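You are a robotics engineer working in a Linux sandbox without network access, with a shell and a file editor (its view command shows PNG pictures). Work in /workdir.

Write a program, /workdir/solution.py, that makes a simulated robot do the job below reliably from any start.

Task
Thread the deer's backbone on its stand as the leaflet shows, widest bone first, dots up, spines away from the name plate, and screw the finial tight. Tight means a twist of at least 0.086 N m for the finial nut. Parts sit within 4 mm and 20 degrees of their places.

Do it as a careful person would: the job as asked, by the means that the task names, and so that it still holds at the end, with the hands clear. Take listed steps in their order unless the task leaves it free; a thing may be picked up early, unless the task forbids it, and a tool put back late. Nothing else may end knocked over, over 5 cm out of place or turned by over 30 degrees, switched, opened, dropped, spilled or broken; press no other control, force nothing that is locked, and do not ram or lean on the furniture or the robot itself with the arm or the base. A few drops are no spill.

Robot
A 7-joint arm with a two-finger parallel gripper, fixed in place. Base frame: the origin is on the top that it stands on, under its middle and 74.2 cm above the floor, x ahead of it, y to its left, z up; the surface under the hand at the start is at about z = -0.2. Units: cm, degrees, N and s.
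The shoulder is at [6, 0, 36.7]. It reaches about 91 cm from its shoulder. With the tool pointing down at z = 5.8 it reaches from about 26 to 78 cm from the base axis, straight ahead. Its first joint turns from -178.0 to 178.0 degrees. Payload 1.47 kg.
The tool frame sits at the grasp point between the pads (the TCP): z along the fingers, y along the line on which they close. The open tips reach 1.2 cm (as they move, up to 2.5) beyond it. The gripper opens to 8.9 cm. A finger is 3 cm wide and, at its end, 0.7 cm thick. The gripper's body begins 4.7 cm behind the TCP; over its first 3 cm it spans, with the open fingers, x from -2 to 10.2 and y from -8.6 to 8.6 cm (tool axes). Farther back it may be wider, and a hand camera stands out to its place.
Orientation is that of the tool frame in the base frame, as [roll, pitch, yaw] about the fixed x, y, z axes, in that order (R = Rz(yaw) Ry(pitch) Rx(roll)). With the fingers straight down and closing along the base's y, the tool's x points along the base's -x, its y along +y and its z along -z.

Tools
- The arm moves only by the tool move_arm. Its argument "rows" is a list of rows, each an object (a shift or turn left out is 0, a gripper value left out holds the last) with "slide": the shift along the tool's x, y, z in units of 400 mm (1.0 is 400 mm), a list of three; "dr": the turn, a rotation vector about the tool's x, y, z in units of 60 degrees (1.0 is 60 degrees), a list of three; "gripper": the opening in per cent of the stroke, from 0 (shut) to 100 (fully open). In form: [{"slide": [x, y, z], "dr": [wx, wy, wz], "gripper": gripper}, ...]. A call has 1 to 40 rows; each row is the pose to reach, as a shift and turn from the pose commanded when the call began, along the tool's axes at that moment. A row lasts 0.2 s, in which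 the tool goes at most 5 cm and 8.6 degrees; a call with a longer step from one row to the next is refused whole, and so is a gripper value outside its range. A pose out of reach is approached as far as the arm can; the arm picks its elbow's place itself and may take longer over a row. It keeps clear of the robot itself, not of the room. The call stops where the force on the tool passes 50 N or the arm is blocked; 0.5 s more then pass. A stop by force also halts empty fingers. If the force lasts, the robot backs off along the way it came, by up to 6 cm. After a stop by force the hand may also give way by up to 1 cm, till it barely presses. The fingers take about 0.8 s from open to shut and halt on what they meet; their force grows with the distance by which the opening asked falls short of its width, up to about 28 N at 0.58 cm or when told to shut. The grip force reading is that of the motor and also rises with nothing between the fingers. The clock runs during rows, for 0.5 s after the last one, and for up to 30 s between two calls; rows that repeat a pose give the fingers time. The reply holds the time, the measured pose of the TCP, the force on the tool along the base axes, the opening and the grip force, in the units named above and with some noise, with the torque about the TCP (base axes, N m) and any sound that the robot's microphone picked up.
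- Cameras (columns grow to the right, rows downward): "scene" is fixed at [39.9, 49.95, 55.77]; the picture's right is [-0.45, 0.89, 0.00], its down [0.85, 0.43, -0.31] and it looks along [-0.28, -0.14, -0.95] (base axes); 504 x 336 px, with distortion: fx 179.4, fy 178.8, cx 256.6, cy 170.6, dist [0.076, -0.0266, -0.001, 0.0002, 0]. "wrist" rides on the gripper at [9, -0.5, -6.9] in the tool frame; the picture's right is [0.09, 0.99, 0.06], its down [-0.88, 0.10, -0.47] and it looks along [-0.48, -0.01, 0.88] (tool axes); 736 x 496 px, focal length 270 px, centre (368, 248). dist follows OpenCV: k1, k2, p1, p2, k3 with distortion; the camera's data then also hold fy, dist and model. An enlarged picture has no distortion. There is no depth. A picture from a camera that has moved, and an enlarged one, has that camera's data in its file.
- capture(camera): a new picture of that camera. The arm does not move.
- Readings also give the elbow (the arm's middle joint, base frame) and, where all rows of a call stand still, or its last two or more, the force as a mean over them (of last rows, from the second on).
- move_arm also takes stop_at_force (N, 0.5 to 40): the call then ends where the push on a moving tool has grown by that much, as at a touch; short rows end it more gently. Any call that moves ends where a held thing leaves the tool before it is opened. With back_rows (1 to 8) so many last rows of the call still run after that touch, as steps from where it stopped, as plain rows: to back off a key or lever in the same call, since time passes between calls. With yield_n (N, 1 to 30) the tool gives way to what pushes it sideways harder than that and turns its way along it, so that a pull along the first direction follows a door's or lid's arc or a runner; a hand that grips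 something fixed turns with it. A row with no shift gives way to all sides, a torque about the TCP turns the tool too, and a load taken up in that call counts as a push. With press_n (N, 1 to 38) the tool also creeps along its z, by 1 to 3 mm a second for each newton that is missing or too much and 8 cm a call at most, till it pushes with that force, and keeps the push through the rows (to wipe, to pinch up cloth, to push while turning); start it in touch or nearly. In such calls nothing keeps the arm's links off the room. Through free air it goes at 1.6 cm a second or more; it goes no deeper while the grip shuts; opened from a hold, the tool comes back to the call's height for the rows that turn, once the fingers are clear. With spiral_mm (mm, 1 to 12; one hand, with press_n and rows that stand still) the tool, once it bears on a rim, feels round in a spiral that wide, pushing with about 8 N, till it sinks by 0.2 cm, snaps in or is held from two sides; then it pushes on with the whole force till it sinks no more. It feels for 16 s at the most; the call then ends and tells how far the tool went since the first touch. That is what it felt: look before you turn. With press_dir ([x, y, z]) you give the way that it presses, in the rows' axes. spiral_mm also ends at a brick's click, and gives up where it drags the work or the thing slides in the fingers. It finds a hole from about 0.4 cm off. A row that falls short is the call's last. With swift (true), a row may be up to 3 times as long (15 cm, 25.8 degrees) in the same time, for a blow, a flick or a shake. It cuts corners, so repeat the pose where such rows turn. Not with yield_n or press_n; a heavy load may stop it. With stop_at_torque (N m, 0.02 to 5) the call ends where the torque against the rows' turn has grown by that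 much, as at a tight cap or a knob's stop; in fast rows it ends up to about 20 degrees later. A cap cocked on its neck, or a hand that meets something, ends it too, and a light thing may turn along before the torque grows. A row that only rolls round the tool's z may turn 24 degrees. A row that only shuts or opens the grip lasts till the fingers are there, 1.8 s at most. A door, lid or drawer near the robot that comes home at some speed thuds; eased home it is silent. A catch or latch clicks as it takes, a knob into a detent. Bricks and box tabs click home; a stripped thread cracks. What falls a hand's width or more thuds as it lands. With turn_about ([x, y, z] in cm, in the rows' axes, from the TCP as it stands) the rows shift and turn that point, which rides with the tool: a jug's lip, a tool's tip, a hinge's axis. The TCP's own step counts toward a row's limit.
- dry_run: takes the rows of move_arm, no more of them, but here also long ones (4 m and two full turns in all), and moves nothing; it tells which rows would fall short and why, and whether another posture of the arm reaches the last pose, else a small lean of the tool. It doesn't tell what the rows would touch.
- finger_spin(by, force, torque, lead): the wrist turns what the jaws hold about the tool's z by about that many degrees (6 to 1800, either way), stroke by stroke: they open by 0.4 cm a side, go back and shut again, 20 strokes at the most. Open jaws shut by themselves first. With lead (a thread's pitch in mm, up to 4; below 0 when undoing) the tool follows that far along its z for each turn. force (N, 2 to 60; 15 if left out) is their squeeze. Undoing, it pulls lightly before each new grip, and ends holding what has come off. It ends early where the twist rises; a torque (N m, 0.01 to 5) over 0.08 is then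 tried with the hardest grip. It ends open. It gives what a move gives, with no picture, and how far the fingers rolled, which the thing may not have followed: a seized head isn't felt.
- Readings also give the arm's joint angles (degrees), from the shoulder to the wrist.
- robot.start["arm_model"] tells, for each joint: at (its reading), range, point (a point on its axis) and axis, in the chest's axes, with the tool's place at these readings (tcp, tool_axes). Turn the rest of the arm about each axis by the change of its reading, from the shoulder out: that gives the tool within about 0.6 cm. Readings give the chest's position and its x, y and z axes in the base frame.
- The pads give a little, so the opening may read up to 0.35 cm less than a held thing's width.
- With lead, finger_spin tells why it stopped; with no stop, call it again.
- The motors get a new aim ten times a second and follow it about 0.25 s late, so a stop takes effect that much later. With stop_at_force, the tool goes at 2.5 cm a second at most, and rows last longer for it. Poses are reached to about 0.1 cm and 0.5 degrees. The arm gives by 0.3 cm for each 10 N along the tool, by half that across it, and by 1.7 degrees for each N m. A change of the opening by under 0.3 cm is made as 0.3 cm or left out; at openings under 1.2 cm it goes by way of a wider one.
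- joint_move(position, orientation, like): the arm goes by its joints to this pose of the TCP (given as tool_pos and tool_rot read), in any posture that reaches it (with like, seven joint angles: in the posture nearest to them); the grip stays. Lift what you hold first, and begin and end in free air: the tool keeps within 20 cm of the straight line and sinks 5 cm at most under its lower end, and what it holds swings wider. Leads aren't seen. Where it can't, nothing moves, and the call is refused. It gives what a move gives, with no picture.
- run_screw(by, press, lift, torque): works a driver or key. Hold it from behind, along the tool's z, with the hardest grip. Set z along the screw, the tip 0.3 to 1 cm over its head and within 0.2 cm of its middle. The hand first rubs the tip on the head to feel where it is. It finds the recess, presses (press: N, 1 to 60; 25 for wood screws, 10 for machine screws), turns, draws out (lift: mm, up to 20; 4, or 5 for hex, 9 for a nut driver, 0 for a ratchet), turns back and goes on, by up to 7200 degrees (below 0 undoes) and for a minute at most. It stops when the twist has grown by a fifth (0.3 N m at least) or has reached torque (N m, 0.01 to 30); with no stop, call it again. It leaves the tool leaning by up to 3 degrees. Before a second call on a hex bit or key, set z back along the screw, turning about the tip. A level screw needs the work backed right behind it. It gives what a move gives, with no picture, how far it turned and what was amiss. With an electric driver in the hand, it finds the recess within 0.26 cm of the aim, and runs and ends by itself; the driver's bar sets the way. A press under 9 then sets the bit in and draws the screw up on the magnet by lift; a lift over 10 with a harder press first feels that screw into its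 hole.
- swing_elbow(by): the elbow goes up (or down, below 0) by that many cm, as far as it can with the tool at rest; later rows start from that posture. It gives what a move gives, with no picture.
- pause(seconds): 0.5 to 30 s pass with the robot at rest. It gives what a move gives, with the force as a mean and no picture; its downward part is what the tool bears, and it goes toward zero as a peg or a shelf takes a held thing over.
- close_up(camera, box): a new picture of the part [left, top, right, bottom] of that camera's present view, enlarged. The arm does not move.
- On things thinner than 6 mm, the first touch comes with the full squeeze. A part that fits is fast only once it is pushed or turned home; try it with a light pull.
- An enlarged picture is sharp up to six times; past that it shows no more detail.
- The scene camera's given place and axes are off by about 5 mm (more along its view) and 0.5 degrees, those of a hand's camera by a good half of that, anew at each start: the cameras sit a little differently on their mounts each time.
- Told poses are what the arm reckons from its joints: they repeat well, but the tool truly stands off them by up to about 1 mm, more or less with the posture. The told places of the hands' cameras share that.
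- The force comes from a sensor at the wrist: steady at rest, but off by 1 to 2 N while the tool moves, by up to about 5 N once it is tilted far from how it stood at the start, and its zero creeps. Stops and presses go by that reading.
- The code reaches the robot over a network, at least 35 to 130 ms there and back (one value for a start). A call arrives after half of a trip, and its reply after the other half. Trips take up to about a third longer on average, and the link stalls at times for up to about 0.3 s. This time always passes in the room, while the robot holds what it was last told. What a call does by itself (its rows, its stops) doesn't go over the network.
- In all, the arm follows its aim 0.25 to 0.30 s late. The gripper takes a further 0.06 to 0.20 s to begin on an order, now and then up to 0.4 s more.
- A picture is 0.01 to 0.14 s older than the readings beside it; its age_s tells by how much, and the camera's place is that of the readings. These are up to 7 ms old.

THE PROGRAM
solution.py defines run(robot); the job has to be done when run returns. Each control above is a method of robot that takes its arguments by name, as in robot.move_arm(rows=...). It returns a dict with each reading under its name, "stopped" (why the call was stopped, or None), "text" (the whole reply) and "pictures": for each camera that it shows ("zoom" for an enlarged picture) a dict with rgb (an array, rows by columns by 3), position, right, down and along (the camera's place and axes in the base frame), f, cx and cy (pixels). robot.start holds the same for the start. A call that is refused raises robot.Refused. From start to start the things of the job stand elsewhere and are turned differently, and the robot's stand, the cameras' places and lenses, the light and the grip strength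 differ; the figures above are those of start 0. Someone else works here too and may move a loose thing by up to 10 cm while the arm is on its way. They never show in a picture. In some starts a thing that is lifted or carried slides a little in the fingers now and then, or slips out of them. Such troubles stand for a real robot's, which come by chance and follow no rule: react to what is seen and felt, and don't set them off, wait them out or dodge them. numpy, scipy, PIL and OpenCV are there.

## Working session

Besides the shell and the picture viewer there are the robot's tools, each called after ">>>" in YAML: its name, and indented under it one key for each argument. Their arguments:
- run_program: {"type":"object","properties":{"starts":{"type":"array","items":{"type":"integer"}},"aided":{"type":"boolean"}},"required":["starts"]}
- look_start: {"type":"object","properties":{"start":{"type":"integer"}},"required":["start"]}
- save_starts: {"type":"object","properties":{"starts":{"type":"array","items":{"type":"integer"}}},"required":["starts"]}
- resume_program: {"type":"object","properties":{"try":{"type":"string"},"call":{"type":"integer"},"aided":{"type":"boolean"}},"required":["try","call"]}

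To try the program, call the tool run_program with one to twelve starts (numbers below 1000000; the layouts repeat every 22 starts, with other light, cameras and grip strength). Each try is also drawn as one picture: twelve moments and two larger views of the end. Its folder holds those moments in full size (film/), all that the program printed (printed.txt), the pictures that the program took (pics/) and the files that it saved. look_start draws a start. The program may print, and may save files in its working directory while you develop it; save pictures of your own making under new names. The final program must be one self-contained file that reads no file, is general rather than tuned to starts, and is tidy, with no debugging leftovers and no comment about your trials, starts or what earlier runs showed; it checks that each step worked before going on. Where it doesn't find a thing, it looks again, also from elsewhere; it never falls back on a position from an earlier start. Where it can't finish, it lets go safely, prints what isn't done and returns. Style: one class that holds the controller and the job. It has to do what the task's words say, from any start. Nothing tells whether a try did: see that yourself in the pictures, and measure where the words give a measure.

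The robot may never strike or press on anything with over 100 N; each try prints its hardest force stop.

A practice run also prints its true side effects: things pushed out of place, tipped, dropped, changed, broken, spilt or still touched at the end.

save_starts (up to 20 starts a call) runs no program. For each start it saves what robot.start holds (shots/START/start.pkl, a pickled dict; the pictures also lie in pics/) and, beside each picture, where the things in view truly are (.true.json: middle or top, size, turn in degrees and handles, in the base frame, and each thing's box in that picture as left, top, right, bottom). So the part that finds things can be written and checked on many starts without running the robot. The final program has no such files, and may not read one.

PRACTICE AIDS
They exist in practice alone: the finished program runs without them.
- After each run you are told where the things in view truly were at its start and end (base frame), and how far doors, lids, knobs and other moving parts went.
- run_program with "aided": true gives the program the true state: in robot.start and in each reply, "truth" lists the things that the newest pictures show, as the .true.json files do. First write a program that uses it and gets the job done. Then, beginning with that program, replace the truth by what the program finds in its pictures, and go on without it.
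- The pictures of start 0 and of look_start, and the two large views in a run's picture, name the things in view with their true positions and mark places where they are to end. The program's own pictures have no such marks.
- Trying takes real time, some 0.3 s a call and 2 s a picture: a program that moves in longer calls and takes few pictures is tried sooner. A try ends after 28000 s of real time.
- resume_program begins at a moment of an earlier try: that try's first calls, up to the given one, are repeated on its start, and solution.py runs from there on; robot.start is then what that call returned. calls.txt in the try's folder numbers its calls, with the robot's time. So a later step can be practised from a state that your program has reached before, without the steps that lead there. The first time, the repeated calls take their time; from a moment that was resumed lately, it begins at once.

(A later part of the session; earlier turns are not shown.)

View /workdir/v/a.png

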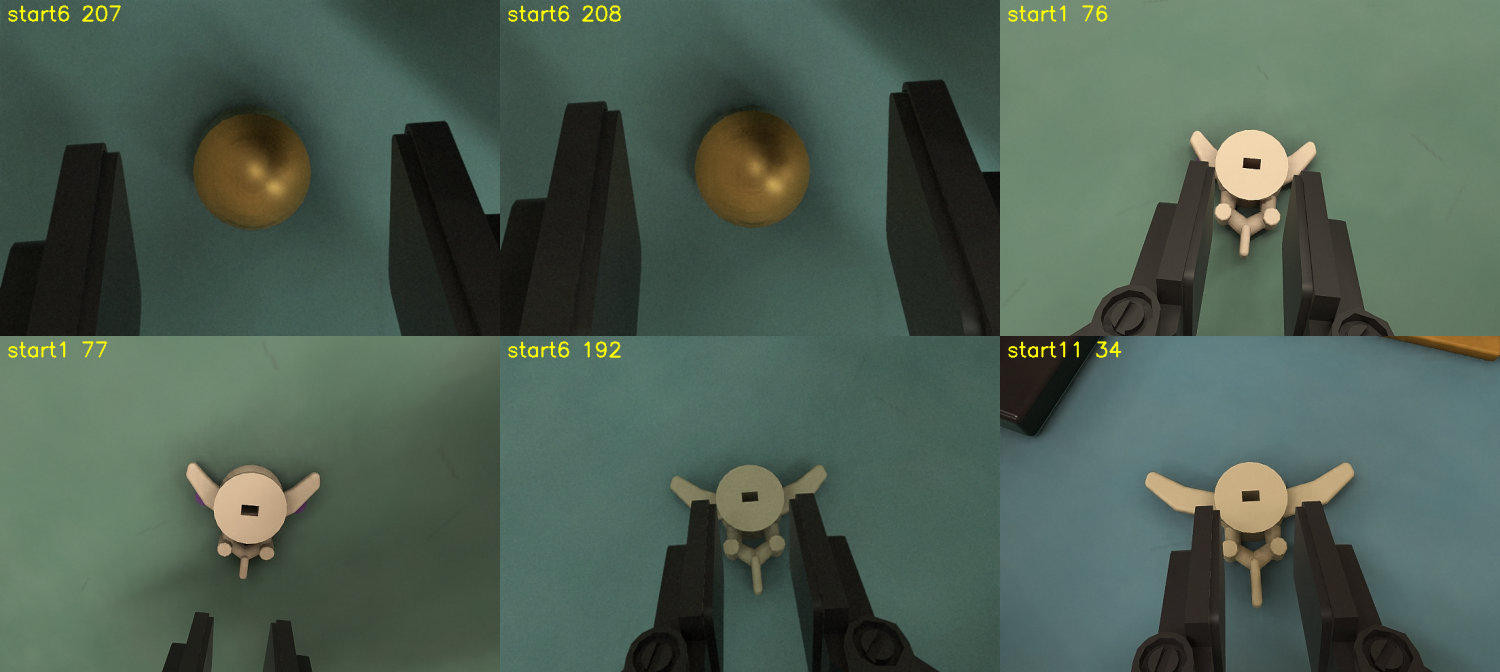

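```bash
cd /workdir && wc core.py && sed -n 1,520p core.py
```

```text
 1432  9031 76500 core.py
"""Threads the deer's backbone on its stand and screws the finial tight.

Units are cm, degrees and N. A pose is a 4 x 4 matrix. A part's frame has its origin in the middle
of its underside and z along its hole. A bone's y points along its spine, the stand's y away from
its name plate. The shapes below are nominal: the kit's scale is measured at each start.

An outline has a row for each point on an edge: position, tangent, and 1 if the picture is known to
be brighter on the tangent's left, -1 if darker, else 0.
"""
from contextlib import suppress
from functools import lru_cache
from itertools import islice, product
from types import SimpleNamespace as Record

import cv2
import numpy as np
from numpy.linalg import inv, norm
from scipy.optimize import least_squares
from scipy.spatial import ConvexHull
from scipy.spatial.transform import Rotation

BONES = 6
HEIGHT = {"bone": 1.9, "disc": 0.5, "nut": 2.2, "stand": 2.0}
RADIUS = {"bone": 5.6, "disc": 1.5, "nut": 1.25, "stand": 8.2}
FALLEN = {"bone": [[(-25, 2), (25, 2)]],
          "disc": [[(20, 1.3)], [(40, 1.5)], [(60, 1.7)]],
          "nut": [[(180, 1.1), (153, 1.1), (125, 1.2)], [(90, 1.2)], [(35, 1.3)]]}
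TIPPING_ROLL = 55
PEG_SEAT = 1.7
FELT_SQUEEZE = 0.07
COLLAR_TOP, ROD_SHOULDER, THREAD_START, ROD_TIP = 3.0, 16.7, 17.3, 18.0
THREAD_LEAD_MM = 0.7
TWIST_NM = 0.15

STROKE = 8.88
FINGER_TIP = 2.5
FINGER_HALF_WIDTH = 1.5
SHOULDER = np.array([6.0, 0.0])
PEDESTAL = (-14, -13.2, 6.5), (13.2, 21.6, 10)
LEANS = (0, 10, 18, 26, 34, 42, 52)
ROD_VIEWS = (4.5, 5), (-4.5, 5), (-5.5, 6.5), (5.5, 6.5)

CELL = 0.25
GROUND = np.stack(np.meshgrid(np.arange(-30, 110, CELL), np.arange(-95, 95, CELL)), axis=-1)
X, Y, Z, ROLL, PITCH, YAW = range(6)


# ---------------------------------------------------------------- geometry

def frame(at=(0, 0, 0), turn=(0, 0, 0)):
    """The pose with this origin and rotation vector."""
    pose = np.eye(4)
    pose[:3, :3] = cv2.Rodrigues(np.radians(np.asarray(turn, float)))[0]
    pose[:3, 3] = at
    return pose


def hand_frame(at, heading, lean=0):
    """Fingers down and camera side toward the heading; a lean swings the fingers that way."""
    return frame(at, (0, 0, heading)) @ frame(turn=(0, -lean, 0)) @ frame(turn=(180, 0, 0))


def corner_frame(at, heading, lean, behind):
    """The hand frame that has the fingers' lowest corners so far behind this point."""
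    corner = np.subtract(at, (*behind * toward(heading), 0))
    return hand_frame(corner, heading, lean) @ frame((FINGER_HALF_WIDTH, 0, -FINGER_TIP))


def finger_span(lean, rise):
    """From where to where a leaning finger reaches ahead of its lowest corner, so far above that."""
    cos, sin = toward(lean + 1e-6)
    return -rise * sin / cos, np.minimum(rise * cos / sin, (2 * FINGER_HALF_WIDTH - rise * sin) / cos)


def raised(pose, by):
    return frame((0, 0, by)) @ pose


def apply(pose, points):
    return np.asarray(points) @ pose[:3, :3].T + pose[:3, 3]


def turn_of(pose):
    return Rotation.from_matrix(pose[:3, :3]).as_rotvec(degrees=True)


def heading_of(vector):
    return np.degrees(np.arctan2(vector[1], vector[0]))


def toward(heading):
    return np.array([np.cos(np.radians(heading)), np.sin(np.radians(heading))])


def tilt_of(pose):
    return np.degrees(np.arccos(np.clip(pose[2, 2], -1, 1)))


def apart(a, b):
    """The level distance between two poses."""
    return norm(a[:2, 3] - b[:2, 3])


def box_distance(points, low, high):
    beyond = np.maximum(np.subtract(low, points), np.subtract(points, high))
    return norm(np.maximum(beyond, 0), axis=-1) + np.minimum(beyond.max(axis=-1), 0)


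def hidden_by_box(eye, points, low, high, margin):
    rays = points - eye + 1e-9
    a, b = (np.minimum(low, high) - margin - eye) / rays, (np.maximum(low, high) + margin - eye) / rays
    enter, leave = np.minimum(a, b).max(axis=1), np.maximum(a, b).min(axis=1)
    return (enter < leave) & (enter < 1) & (leave > 0)


def pillar_distance(points, at, radius, top):
    beyond = np.c_[norm(points[:, :2] - at, axis=1) - radius, points[:, 2] - top]
    return norm(np.maximum(beyond, 0), axis=1) + np.minimum(beyond.max(axis=1), 0)


# ---------------------------------------------------------------- shapes of the kit

def circle(centre, radius, count, sign=0):
    angle = (np.arange(count) + 0.5) * 2 * np.pi / count
    cos, sin, zero = np.cos(angle), np.sin(angle), np.zeros(count)
    return np.c_[centre + radius * np.c_[cos, sin, zero], -sin, cos, zero, zero + sign]


def path(corners, spacing, sign=0):
    corners = np.asarray(corners, float)
    legs = np.diff(corners, axis=0)
    ends = np.r_[0, np.cumsum(norm(legs, axis=1))]
    along = np.arange(spacing / 2, ends[-1], spacing)
    leg = np.searchsorted(ends, along) - 1
    tangent = legs[leg] / norm(legs[leg], axis=1)[:, None]
    return np.c_[corners[leg] + tangent * (along - ends[leg])[:, None], tangent, 0 * along + sign]


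def rectangle(x, y, z):
    return np.array([(x, -y, z), (x, y, z), (-x, y, z), (-x, -y, z), (x, -y, z)])


def lathe(profile, at=(0, 0), count=48):
    """Points on a turned shape with these (radius, height) steps."""
    return np.vstack([circle((*at, z), radius, count)[:, :3] for radius, z in profile])


def silhouette(points, eye, spacing, sign=0):
    """The outline of a convex shape as seen from the eye."""
    rays = points - eye
    along = rays.mean(axis=0) / norm(rays.mean(axis=0))
    right = np.cross(along, np.eye(3)[np.argmin(abs(along))])
    flat = np.c_[rays @ right, rays @ np.cross(right, along)] / (rays @ along)[:, None]
    hull = cv2.convexHull(np.float32(1000 * flat), returnPoints=False).ravel()
    return path(points[np.r_[hull, hull[0]]], spacing, sign)


def facing(rim, eye):
    """The part of a rim round the z axis that is turned to the eye."""
    return rim[rim[:, :2] @ eye[:2] > (rim[:, :2] ** 2).sum(axis=1)]


def sees_underside(eye):
    return bool(eye[2] < -0.3 * norm(eye))


def wing(rank, side, z):
    widest = np.array([(1.62, -.57), (3.32, -.9), (5.31, -1.77), (5.53, -1.1), (3.9, .18), (1.57, .74)])
    narrowest = np.array([(1.63, -.6), (2.15, -1.05), (2.86, -1.6), (3.06, -1.05), (2.5, -.1), (1.58, .62)])
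    corners = widest + (narrowest - widest) * rank / (BONES - 1)
    return np.c_[corners * (side, 1), np.full(len(corners), z)][::side]


def spine_end(rank):
    return 4.63 - 0.14 * rank


def spine(rank, z):
    return [(0.2, 2.8, z), (0.2, spine_end(rank), z), (-0.2, spine_end(rank), z), (-0.2, 2.8, z)]


BONE_FLIP = frame((0, 0, 1.9), (0, 180, 0))
BONE_DOTS = np.vstack([circle((side * 2.26, -0.1, 1.267), 0.48, 14) for side in (1, -1)])
BONE_FACE = np.vstack([circle((0, 0, 1.9), 1.654, 48, 1), path(rectangle(0.394, 0.247, 1.817), 0.13, -1),
                       *(circle((side * 1.061, 2.215, 1.642), 0.37, 10, 1) for side in (1, -1))])
BOARD_SIDES = np.vstack([path([(-6, side, 0.75 - PEG_SEAT), (6, side, 0.75 - PEG_SEAT)], 0.2) for side in (2.5, -2.5)])
DISC_SOLID = lathe([(1.5, 0), (1.5, 0.25), (1.5, 0.5)])
NUT_SOLID = lathe([(0.8, 0), (1.225, 0.32), (1.225, 0.65), (1.225, 1.0), (1.245, 1.33), (0.88, 1.85), (0.36, 2.12), (0.01, 2.19)])
NUT_UNDERSIDE = np.vstack([circle((0, 0, 0), 0.22, 30, 1), circle((0, 0, 0), 0.8, 16)])
BASE_SOLID = np.vstack([lathe([(0.25, 0.2), (0.25, 1.75), (0.18, 1.93), (0.01, 2.0)], corner[:2], 12)
                        for corner in rectangle(6.25, 4.75, 0)[:4]])
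ROD_SOLID = np.vstack([rectangle(0.345, 0.195, z)[:4] for z in (COLLAR_TOP, ROD_SHOULDER)])
STUD_SOLID = lathe([(0.2, ROD_SHOULDER), (0.2, ROD_TIP - 0.17), (0.1, ROD_TIP)])


@lru_cache(None)
def bone_limbs(rank):
    return np.vstack([path(corners, 0.3, 1) for corners in (wing(rank, 1, 1.1), wing(rank, -1, 1.1), spine(rank, 1.45))])


@lru_cache(None)
def solid_of(kind, rank):
    """Points on a part's surface."""
    if kind != "bone":
        return DISC_SOLID if kind == "disc" else NUT_SOLID
    levels = np.linspace(0.3, 1.6, 7)
    body = lathe([(1.65, 0), (1.65, 0.15), (1.65, 0.3), (1.4, 0.95), (1.65, 1.6), (1.65, 1.75), (1.65, 1.9)])
    posts = [lathe([(0.37, z) for z in levels], (side * 1.06, 2.2), 12) for side in (1, -1)]
    edges = [spine(rank, z) for z in levels] + [wing(rank, side, z) for side in (1, -1) for z in (0.75, 1, 1.2)]
    edges += [[(1.2, 1.2, z), (1.2, 2.3, z), (0, 2.95, z), (-1.2, 2.3, z), (-1.2, 1.2, z)] for z in (0.75, 1.2)]
    return np.vstack([body, *posts, *(path(corners, 0.15)[:, :3] for corners in edges)])


def outline_of(part, eye, sharp):
    """A thing's edges as seen from the eye; with sharp, those alone that serve for exact measuring."""
    if part.kind == "bone":
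        edges = np.vstack([BONE_FACE] + [BONE_DOTS] * int(eye[2] > 0) + [bone_limbs(part.rank)] * (not sharp))
        side = frame() if eye[2] > 0 else BONE_FLIP
        return np.c_[apply(side, edges[:, :3]), edges[:, 3:6] @ side[:3, :3].T, edges[:, 6]]
    if part.kind == "disc":
        return np.vstack([silhouette(DISC_SOLID, eye, 0.2), facing(circle((0, 0, 0.5), 1.5, 48), eye),
                          circle((0, 0, 0.5), 0.48, 16)])
    if part.kind == "board":
        return BOARD_SIDES
    if part.kind == "nut":
        rim = circle((0, 0, 1.33), 1.245, 64) if eye[2] > 0 else circle((0, 0, 0.32), 1.225, 64)
        return np.vstack([silhouette(NUT_SOLID, eye, 0.12), facing(rim, eye)] + [NUT_UNDERSIDE] * sees_underside(eye))
    if part.kind == "stand":
        base = silhouette(BASE_SOLID, eye, 0.4)
        return base if part.load else np.vstack([base, circle((0, 0, 2.73), 1.98, 40, 1)])
    stud, rod = silhouette(STUD_SOLID, eye, 0.06), silhouette(ROD_SOLID, eye, 0.12)
    bare = max(COLLAR_TOP + part.load + 0.1, ROD_SHOULDER - 2.5)
    return np.vstack([stud[stud[:, 2] > ROD_SHOULDER + 0.05], rod[rod[:, 2] > bare], circle((0, 0, ROD_TIP), 0.1, 8)])


# ---------------------------------------------------------------- picture helpers

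def sample(image, pixels):
    pixels = np.float32(pixels)
    return cv2.remap(image, pixels[..., 0], pixels[..., 1], cv2.INTER_LINEAR, borderMode=cv2.BORDER_REPLICATE)


def edge_maps(image, bins):
    """For each direction, how clearly the picture gets darker that way; then the same for any change."""
    logs = np.log(cv2.GaussianBlur(image, (0, 0), 0.7) + 12)
    across, down = (cv2.Sobel(logs, cv2.CV_32F, *order) / 8 for order in ((1, 0), (0, 1)))
    total = np.sqrt((across ** 2 + down ** 2).sum(axis=2)) + 1e-6
    signed, unsigned = [], []
    for index in range(bins):
        cos, sin = np.float32(toward(index * 360 / bins))
        slope = cos * across + sin * down
        size = norm(slope, axis=2)
        unsigned.append(size / (size + 0.04) * (size / total) ** 6)
        signed.append(unsigned[-1] * (slope.sum(axis=2) < 0))
    return np.array([(each + cv2.dilate(each, np.ones((3, 3)))) / 2 for each in signed + unsigned])


def ring_mean(mask, inner, outer):
    """For each ground cell, the mean of the mask between two distances from it."""
    steps = np.arange(-round(outer / CELL), round(outer / CELL) + 1) * CELL
    distance = np.hypot(*np.meshgrid(steps, steps))
    kernel = np.float32((distance >= inner) & (distance <= outer))
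    return cv2.filter2D(np.float32(mask), -1, kernel / kernel.sum())


def peaks(score, least, spacing, most):
    """The ground places of the highest separate scores."""
    score, found = score.copy(), []
    while len(found) < most and score.max() > least:
        row, column = np.unravel_index(score.argmax(), score.shape)
        found.append(GROUND[row, column])
        cv2.circle(score, (int(column), int(row)), int(spacing / CELL), 0, -1)
    return found


class BackboneJob:
    """The arm's controller and the job. A step that cannot be done raises RuntimeError."""

    def __init__(self, robot):
        self.robot = robot
        start = robot.start
        self.read(start)
        self.aim = self.tool
        chest = frame(start["chest position"])
        chest[:3, :3] = np.transpose(start["chest axes"])
        model = start["arm_model"]
        tool = frame(model["tcp"])
        tool[:3, :3] = np.transpose(model["tool_axes"])
        self.arm = Record(angles=np.array(model["at"]), limits=np.array(model["range"]), tool=chest @ tool,
                          points=apply(chest, model["point"]), axes=np.array(model["axis"]) @ chest[:3, :3].T)
        self.told_mount = inv(self.tool) @ self.camera_pose(robot.capture(camera="wrist")["pictures"]["wrist"])
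        self.mount = self.told_mount
        self.table = -0.5
        self.scale = 1.0
        self.calibrated = False
        self.mat = np.zeros(GROUND.shape[:2], bool)
        self.bare = np.zeros(GROUND.shape[:2], bool)
        self.paper = np.zeros(GROUND.shape[:2], bool)
        self.walls = np.zeros((0, 3))
        self.bumped = False
        self.leaflet = None
        self.stand = None
        self.stand_heights = []
        self.wanted = [each for rank in range(BONES) for each in (("disc", 0), ("bone", rank))][1:] + [("nut", 0)]
        self.loose = []
        self.dismissed = []
        self.pegs = []
        self.held = None

    # ------------------------------------------------------------ kinematics and room

    def forward(self, angles):
        """The tool's pose, and a point on each joint's axis and its direction."""
        pose, points, axes = np.eye(4), [], []
        for point, axis, change in zip(self.arm.points, self.arm.axes, angles - self.arm.angles):
            points.append(apply(pose, point))
            axes.append(pose[:3, :3] @ axis)
            joint = frame(turn=axis * change)
            joint[:3, 3] = point - joint[:3, :3] @ point
            pose = pose @ joint
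        return pose @ self.arm.tool, np.array(points), np.array(axes)

    def posture(self, goal):
        """Joint angles for a tool pose, with the elbow out to a side if the wrist would reach its limit, or None."""
        out = heading_of(apply(goal, (0, 0, -25))[:2] - SHOULDER)
        for swivel in (0, 60, -60):
            like = np.array([out + swivel, 20, -swivel, 110, 0, 50, 0])
            rest = inv(self.forward(like)[0]) @ goal
            like[6] = heading_of((rest[0, 0] + rest[1, 1], rest[1, 0] - rest[0, 1]))
            angles = self.posture_like(goal, like)
            if angles is not None or not swivel and abs(like[6]) < 150:
                break
        return angles

    def posture_like(self, goal, like):
        """Joint angles for a tool pose that are near these, with the elbow up and away from the limits, or None."""
        low, high = (self.arm.limits + (5, -5)).T
        low[3], low[4], high[4] = 27, -90, 90
        angles = np.clip(like, low, high)
        ease = np.array([1, 1, 0.15, 1, 1, 1, 1])
        for _ in range(35):
            pose, points, axes = self.forward(angles)
            error = np.r_[(goal - pose)[:3, 3] / 30, np.radians(turn_of(goal @ inv(pose)))]
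            if abs(error).max() < 5e-4:
                return angles if abs(axes[3, 2]) < 0.55 and abs(angles[0]) < 135 else None
            jacobian = np.vstack([np.cross(axes, pose[:3, 3] - points).T / 30, axes.T])
            weights = ease
            for _ in range(2):
                weighted = jacobian * weights
                step = weights * (weighted.T @ np.linalg.solve(weighted @ weighted.T + 1e-4 * np.eye(6), error))
                weights = ease * ~((angles <= low) & (step < 0) | (angles >= high) & (step > 0))
            angles = np.clip(angles + np.degrees(step) * 0.35 / max(0.35, abs(step).max()), low, high)
        return None

    def spheres(self, angles, opening):
        """Centres and radii of spheres round the forearm, the hand and what it holds."""
        tool, joints, _ = self.forward(angles)
        hand = [(-3.8, 0, -9.8, 2.8), (5.5, 0, -10.5, 1), (0, 0, -16, 4.8), (0, 0, -21, 4.3), (0, 0, -26, 4.6),
                (*apply(self.mount, (0, 0, -1.2)), 2.2)]
        for side in (1, -1):
            pad = side * (opening / 2 + 0.35)
            hand += [(1.2, pad, 2.2, 0.35), (-1.2, pad, 2.2, 0.35), (0, pad + side * 0.2, 0, 1.6),
                     (0, side * (3.7 + 0.37 * opening), -4, 1.7), (0, side * 2.6, -7, 3.1), (0, side * 1.4, -11.5, 3.7)]
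        hand = np.array(hand)
        if self.held:
            surface = solid_of(self.held.kind, self.held.rank)[::12] * self.scale
            hand = np.vstack([hand, np.c_[apply(self.held.in_hand, surface), np.full(len(surface), 0.3)]])
        forearm = joints[5] + np.outer((0, 0.25, 0.5, 1), joints[3] - joints[5])
        return np.vstack([apply(tool, hand[:, :3]), forearm]), np.r_[hand[:, 3], 6, 6, 6.5, 6.5]

    def clearance(self, angles, opening, target=None):
        """The gap between the arm and all that is known in the room; the fingers may touch a target and the table."""
        centres, radii = self.spheres(angles, opening)
        fingers = radii < 1.65
        gaps = [np.where(fingers & bool(target), np.inf, centres[:, 2] - self.table),
                *(-centres[:, :2] @ wall[:2] - wall[2] for wall in self.walls),
                box_distance(centres, *PEDESTAL),
                pillar_distance(centres, SHOULDER, 5.5, 42), pillar_distance(centres, (-11, 17), 4, 200)]
        if self.leaflet is not None:
            local = apply(inv(self.leaflet), centres)
            gaps.append(np.maximum(box_distance(local, (-24, 0, -9), (24, 21, 29)), local @ (0, -0.91, 0.41)))
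        if self.stand:
            local = apply(inv(self.stand.pose), centres) / self.scale
            top = COLLAR_TOP + self.stand.load
            stack = (5.5, -1.8, 0.8, min(top, 9.5)), (4, -1.8, 0.8, top), (1.7, -1.7, 2.7, top), (0.3, 0, 4.7, top)
            for x, front, back, z in stack * bool(self.stand.load):
                gaps.append(self.scale * box_distance(local, (-x, front, COLLAR_TOP), (x, back, z)))
            gaps += [self.scale * box_distance(local, (-6.5, -5, -9), (6.5, 5, HEIGHT["stand"])) + 0.8 * fingers,
                     self.scale * pillar_distance(local, (0, 0), 2, COLLAR_TOP) + 0.6 * fingers,
                     self.scale * pillar_distance(local, (0, 0), 0.8, ROD_TIP)]
        for peg in self.pegs:
            gaps.append(pillar_distance(centres, peg, 0.3, self.table + 1.5))
        for part in self.loose:
            if part is not target and norm(centres - part.pose[:3, 3], axis=1).min() < 16:
                surface = apply(part.pose, solid_of(part.kind, part.rank)[::5] * self.scale)
                gaps.append(norm(centres[:, None] - surface, axis=2).min(axis=1) + 0.7)
        return (np.min(gaps, axis=0) - radii).min()

    # ------------------------------------------------------------ moving

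    def read(self, reply):
        self.tool = frame(reply["tool_pos"])
        self.tool[:3, :3] = Rotation.from_euler("xyz", reply["tool_rot"], degrees=True).as_matrix()
        self.angles = np.array(reply["joint angles"])
        self.opening = reply["grip_width"]
        self.force = np.array(reply["contact_force"])
        return reply

    def glide(self, goal, step=2.5, **stops):
        """Goes straight to the goal by so many cm a row; tells whether it got there."""
        change = inv(self.aim) @ goal
        shift, turn = change[:3, 3], turn_of(change)
        count = int(min(38, max(norm(shift) / step, norm(turn) / 8))) + 1
        return self.follow([self.aim @ frame(shift * share, turn * share) for share in np.arange(1, count + 1) / count], **stops)

    def follow(self, poses, **stops):
        changes = [inv(self.aim) @ pose for pose in poses + poses[-1:]]
        rows = [{"slide": (change[:3, 3] / 40).tolist(), "dr": (turn_of(change) / 60).tolist()} for change in changes]
        return self.arrive(self.robot.move_arm(rows=rows, **stops), poses[-1])

    def arrive(self, reply, goal):
        """Keeps track of the commanded pose, round which the measured one scatters; tells whether the goal was reached."""
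        stopped = self.read(reply)["stopped"]
        miss = inv(goal) @ self.tool
        share = 1 if stopped or norm(miss[:3, 3]) > 0.3 or norm(turn_of(miss)) > 1 else 0.2
        self.aim = goal @ frame(share * miss[:3, 3], share * turn_of(miss))
        return not stopped and norm(miss[:3, 3]) < 0.6 and norm(turn_of(miss)) < 3

    def grip(self, opening):
        row = {"gripper": float(np.clip(100 * opening / STROKE, 0, 100))}
        self.read(self.robot.move_arm(rows=[row, row]))

    def is_clear(self, route, margin):
        """Whether the arm keeps this margin along a route; near an end that is tighter, it has to gain room steadily."""
        ends = [(self.forward(end)[0], self.clearance(end, self.opening)) for end in (self.angles, route[-1])]
        for start, end in zip([self.angles] + route, route):
            count = 3 + int(max(abs(end - start)[:4].max() / 2, abs(end - start).max() / 8))
            for angles in np.linspace(start, end, count)[1:]:
                tool = self.forward(angles)[0]
                needed = min(margin, *(gap - 0.5 + norm((tool - pose)[:3, 3]) / 5 for pose, gap in ends))
                if self.clearance(angles, self.opening) < needed:
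                    return False
        return True

    def waypoint(self, pose, like, height):
        """A posture above the pose, at an easy distance from the shoulder."""
        out = pose[:2, 3] - SHOULDER
        above = pose.copy()
        above[:3, 3] = *(SHOULDER + out / norm(out) * np.clip(norm(out), 33, 62)), max(height, pose[2, 3])
        upright = hand_frame(above[:3, 3], heading_of(np.cross((0, 0, 1), pose[:3, 1])))
        found = self.posture_like(above, like)
        return self.posture_like(upright, like) if found is None else found

    def travel(self, goal, angles=None):
        """Goes to the goal by the joints, over whatever is in the way; tells whether it got there."""
        angles = self.posture(goal) if angles is None else angles
        if angles is None or self.clearance(angles, self.opening) < -0.5:
            return False
        routes = [[angles]]
        for height in (14, 26, 37):
            leave, arrive = self.waypoint(self.tool, self.angles, height), self.waypoint(goal, angles, height)
            routes += [via + [angles] for via in ([leave], [arrive], [leave, arrive])
                       if all(each is not None for each in via)]
        for margin, route in product((3, 1.5, 0.7), routes):
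            if self.is_clear(route, margin):
                return all(self.swing(each) for each in route)
        return False

    def swing(self, angles, splits=3):
        """Turns the joints evenly to these angles, in parts that keep the tool near a straight line.

        Where the joint move is refused, or after a bump, the tool feels its way along by rows."""
        pose, halfway = self.forward(angles)[0], (self.angles + angles) / 2
        middle = self.forward(halfway)[0][:3, 3]
        bow = norm(middle - (pose + self.tool)[:3, 3] / 2)
        if splits and (bow > 14 or middle[2] < min(pose[2, 3], self.tool[2, 3]) - 3):
            return self.swing(halfway, splits - 1) and self.swing(angles, splits - 1)
        orientation = Rotation.from_matrix(pose[:3, :3]).as_euler("xyz", degrees=True)
        if not self.bumped:
            with suppress(self.robot.Refused):
                reply = self.robot.joint_move(position=pose[:3, 3].tolist(), orientation=orientation.tolist(), like=angles.tolist())
                self.bumped = any(word in str(reply["stopped"]) for word in ("force", "blocked"))
                return self.arrive(reply, pose)
        count = 2 + int(abs(angles - self.angles).sum() / 3)
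        poses = [self.forward(each)[0] for each in np.linspace(self.angles, angles, count)[1:]]
        return all(self.follow(poses[index:index + 36], stop_at_force=10) for index in range(0, len(poses), 36))

    def visit(self, goal, gap=2.5):
        """Travels to a pose for looking, if it is within reach and well clear of everything."""
        angles = self.posture(goal)
        return angles is not None and self.clearance(angles, self.opening) > gap and self.travel(goal, angles)

    # ------------------------------------------------------------ pictures

    @staticmethod
    def camera_pose(picture):
        pose = frame(picture["position"])
        pose[:3, :3] = np.column_stack([picture["right"], picture["down"], picture["along"]])
        return pose

    def view_of(self, picture):
        return Record(image=np.float32(picture["rgb"]), tool=self.camera_pose(picture) @ inv(self.told_mount),
                      f=picture["f"], centre=np.array([picture["cx"], picture["cy"]]) - 0.5, opening=self.opening)

    def wide_view(self):
        self.lens = self.view_of(self.robot.capture(camera="wrist")["pictures"]["wrist"])
        return self.lens

    def close_view(self, point, radius):
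        """An enlarged picture of what lies within the radius of the point, or None if that is out of view."""
        local = apply(inv(self.tool @ self.mount), point)
        size = np.array(self.lens.image.shape[1::-1])
        middle = self.lens.centre + self.lens.f * local[:2] / local[2]
        if local[2] < 2 or (middle < 0).any() or (middle > size).any():
            return None
        half = size * np.clip(self.lens.f * radius * norm(local) / local[2] ** 2 / size[1], 1 / 12, 0.49)
        middle = np.clip(middle, half, size - half)
        reply = self.robot.close_up(camera="wrist", box=np.r_[middle - half, middle + half].tolist())
        return self.view_of(reply["pictures"]["zoom"])
```

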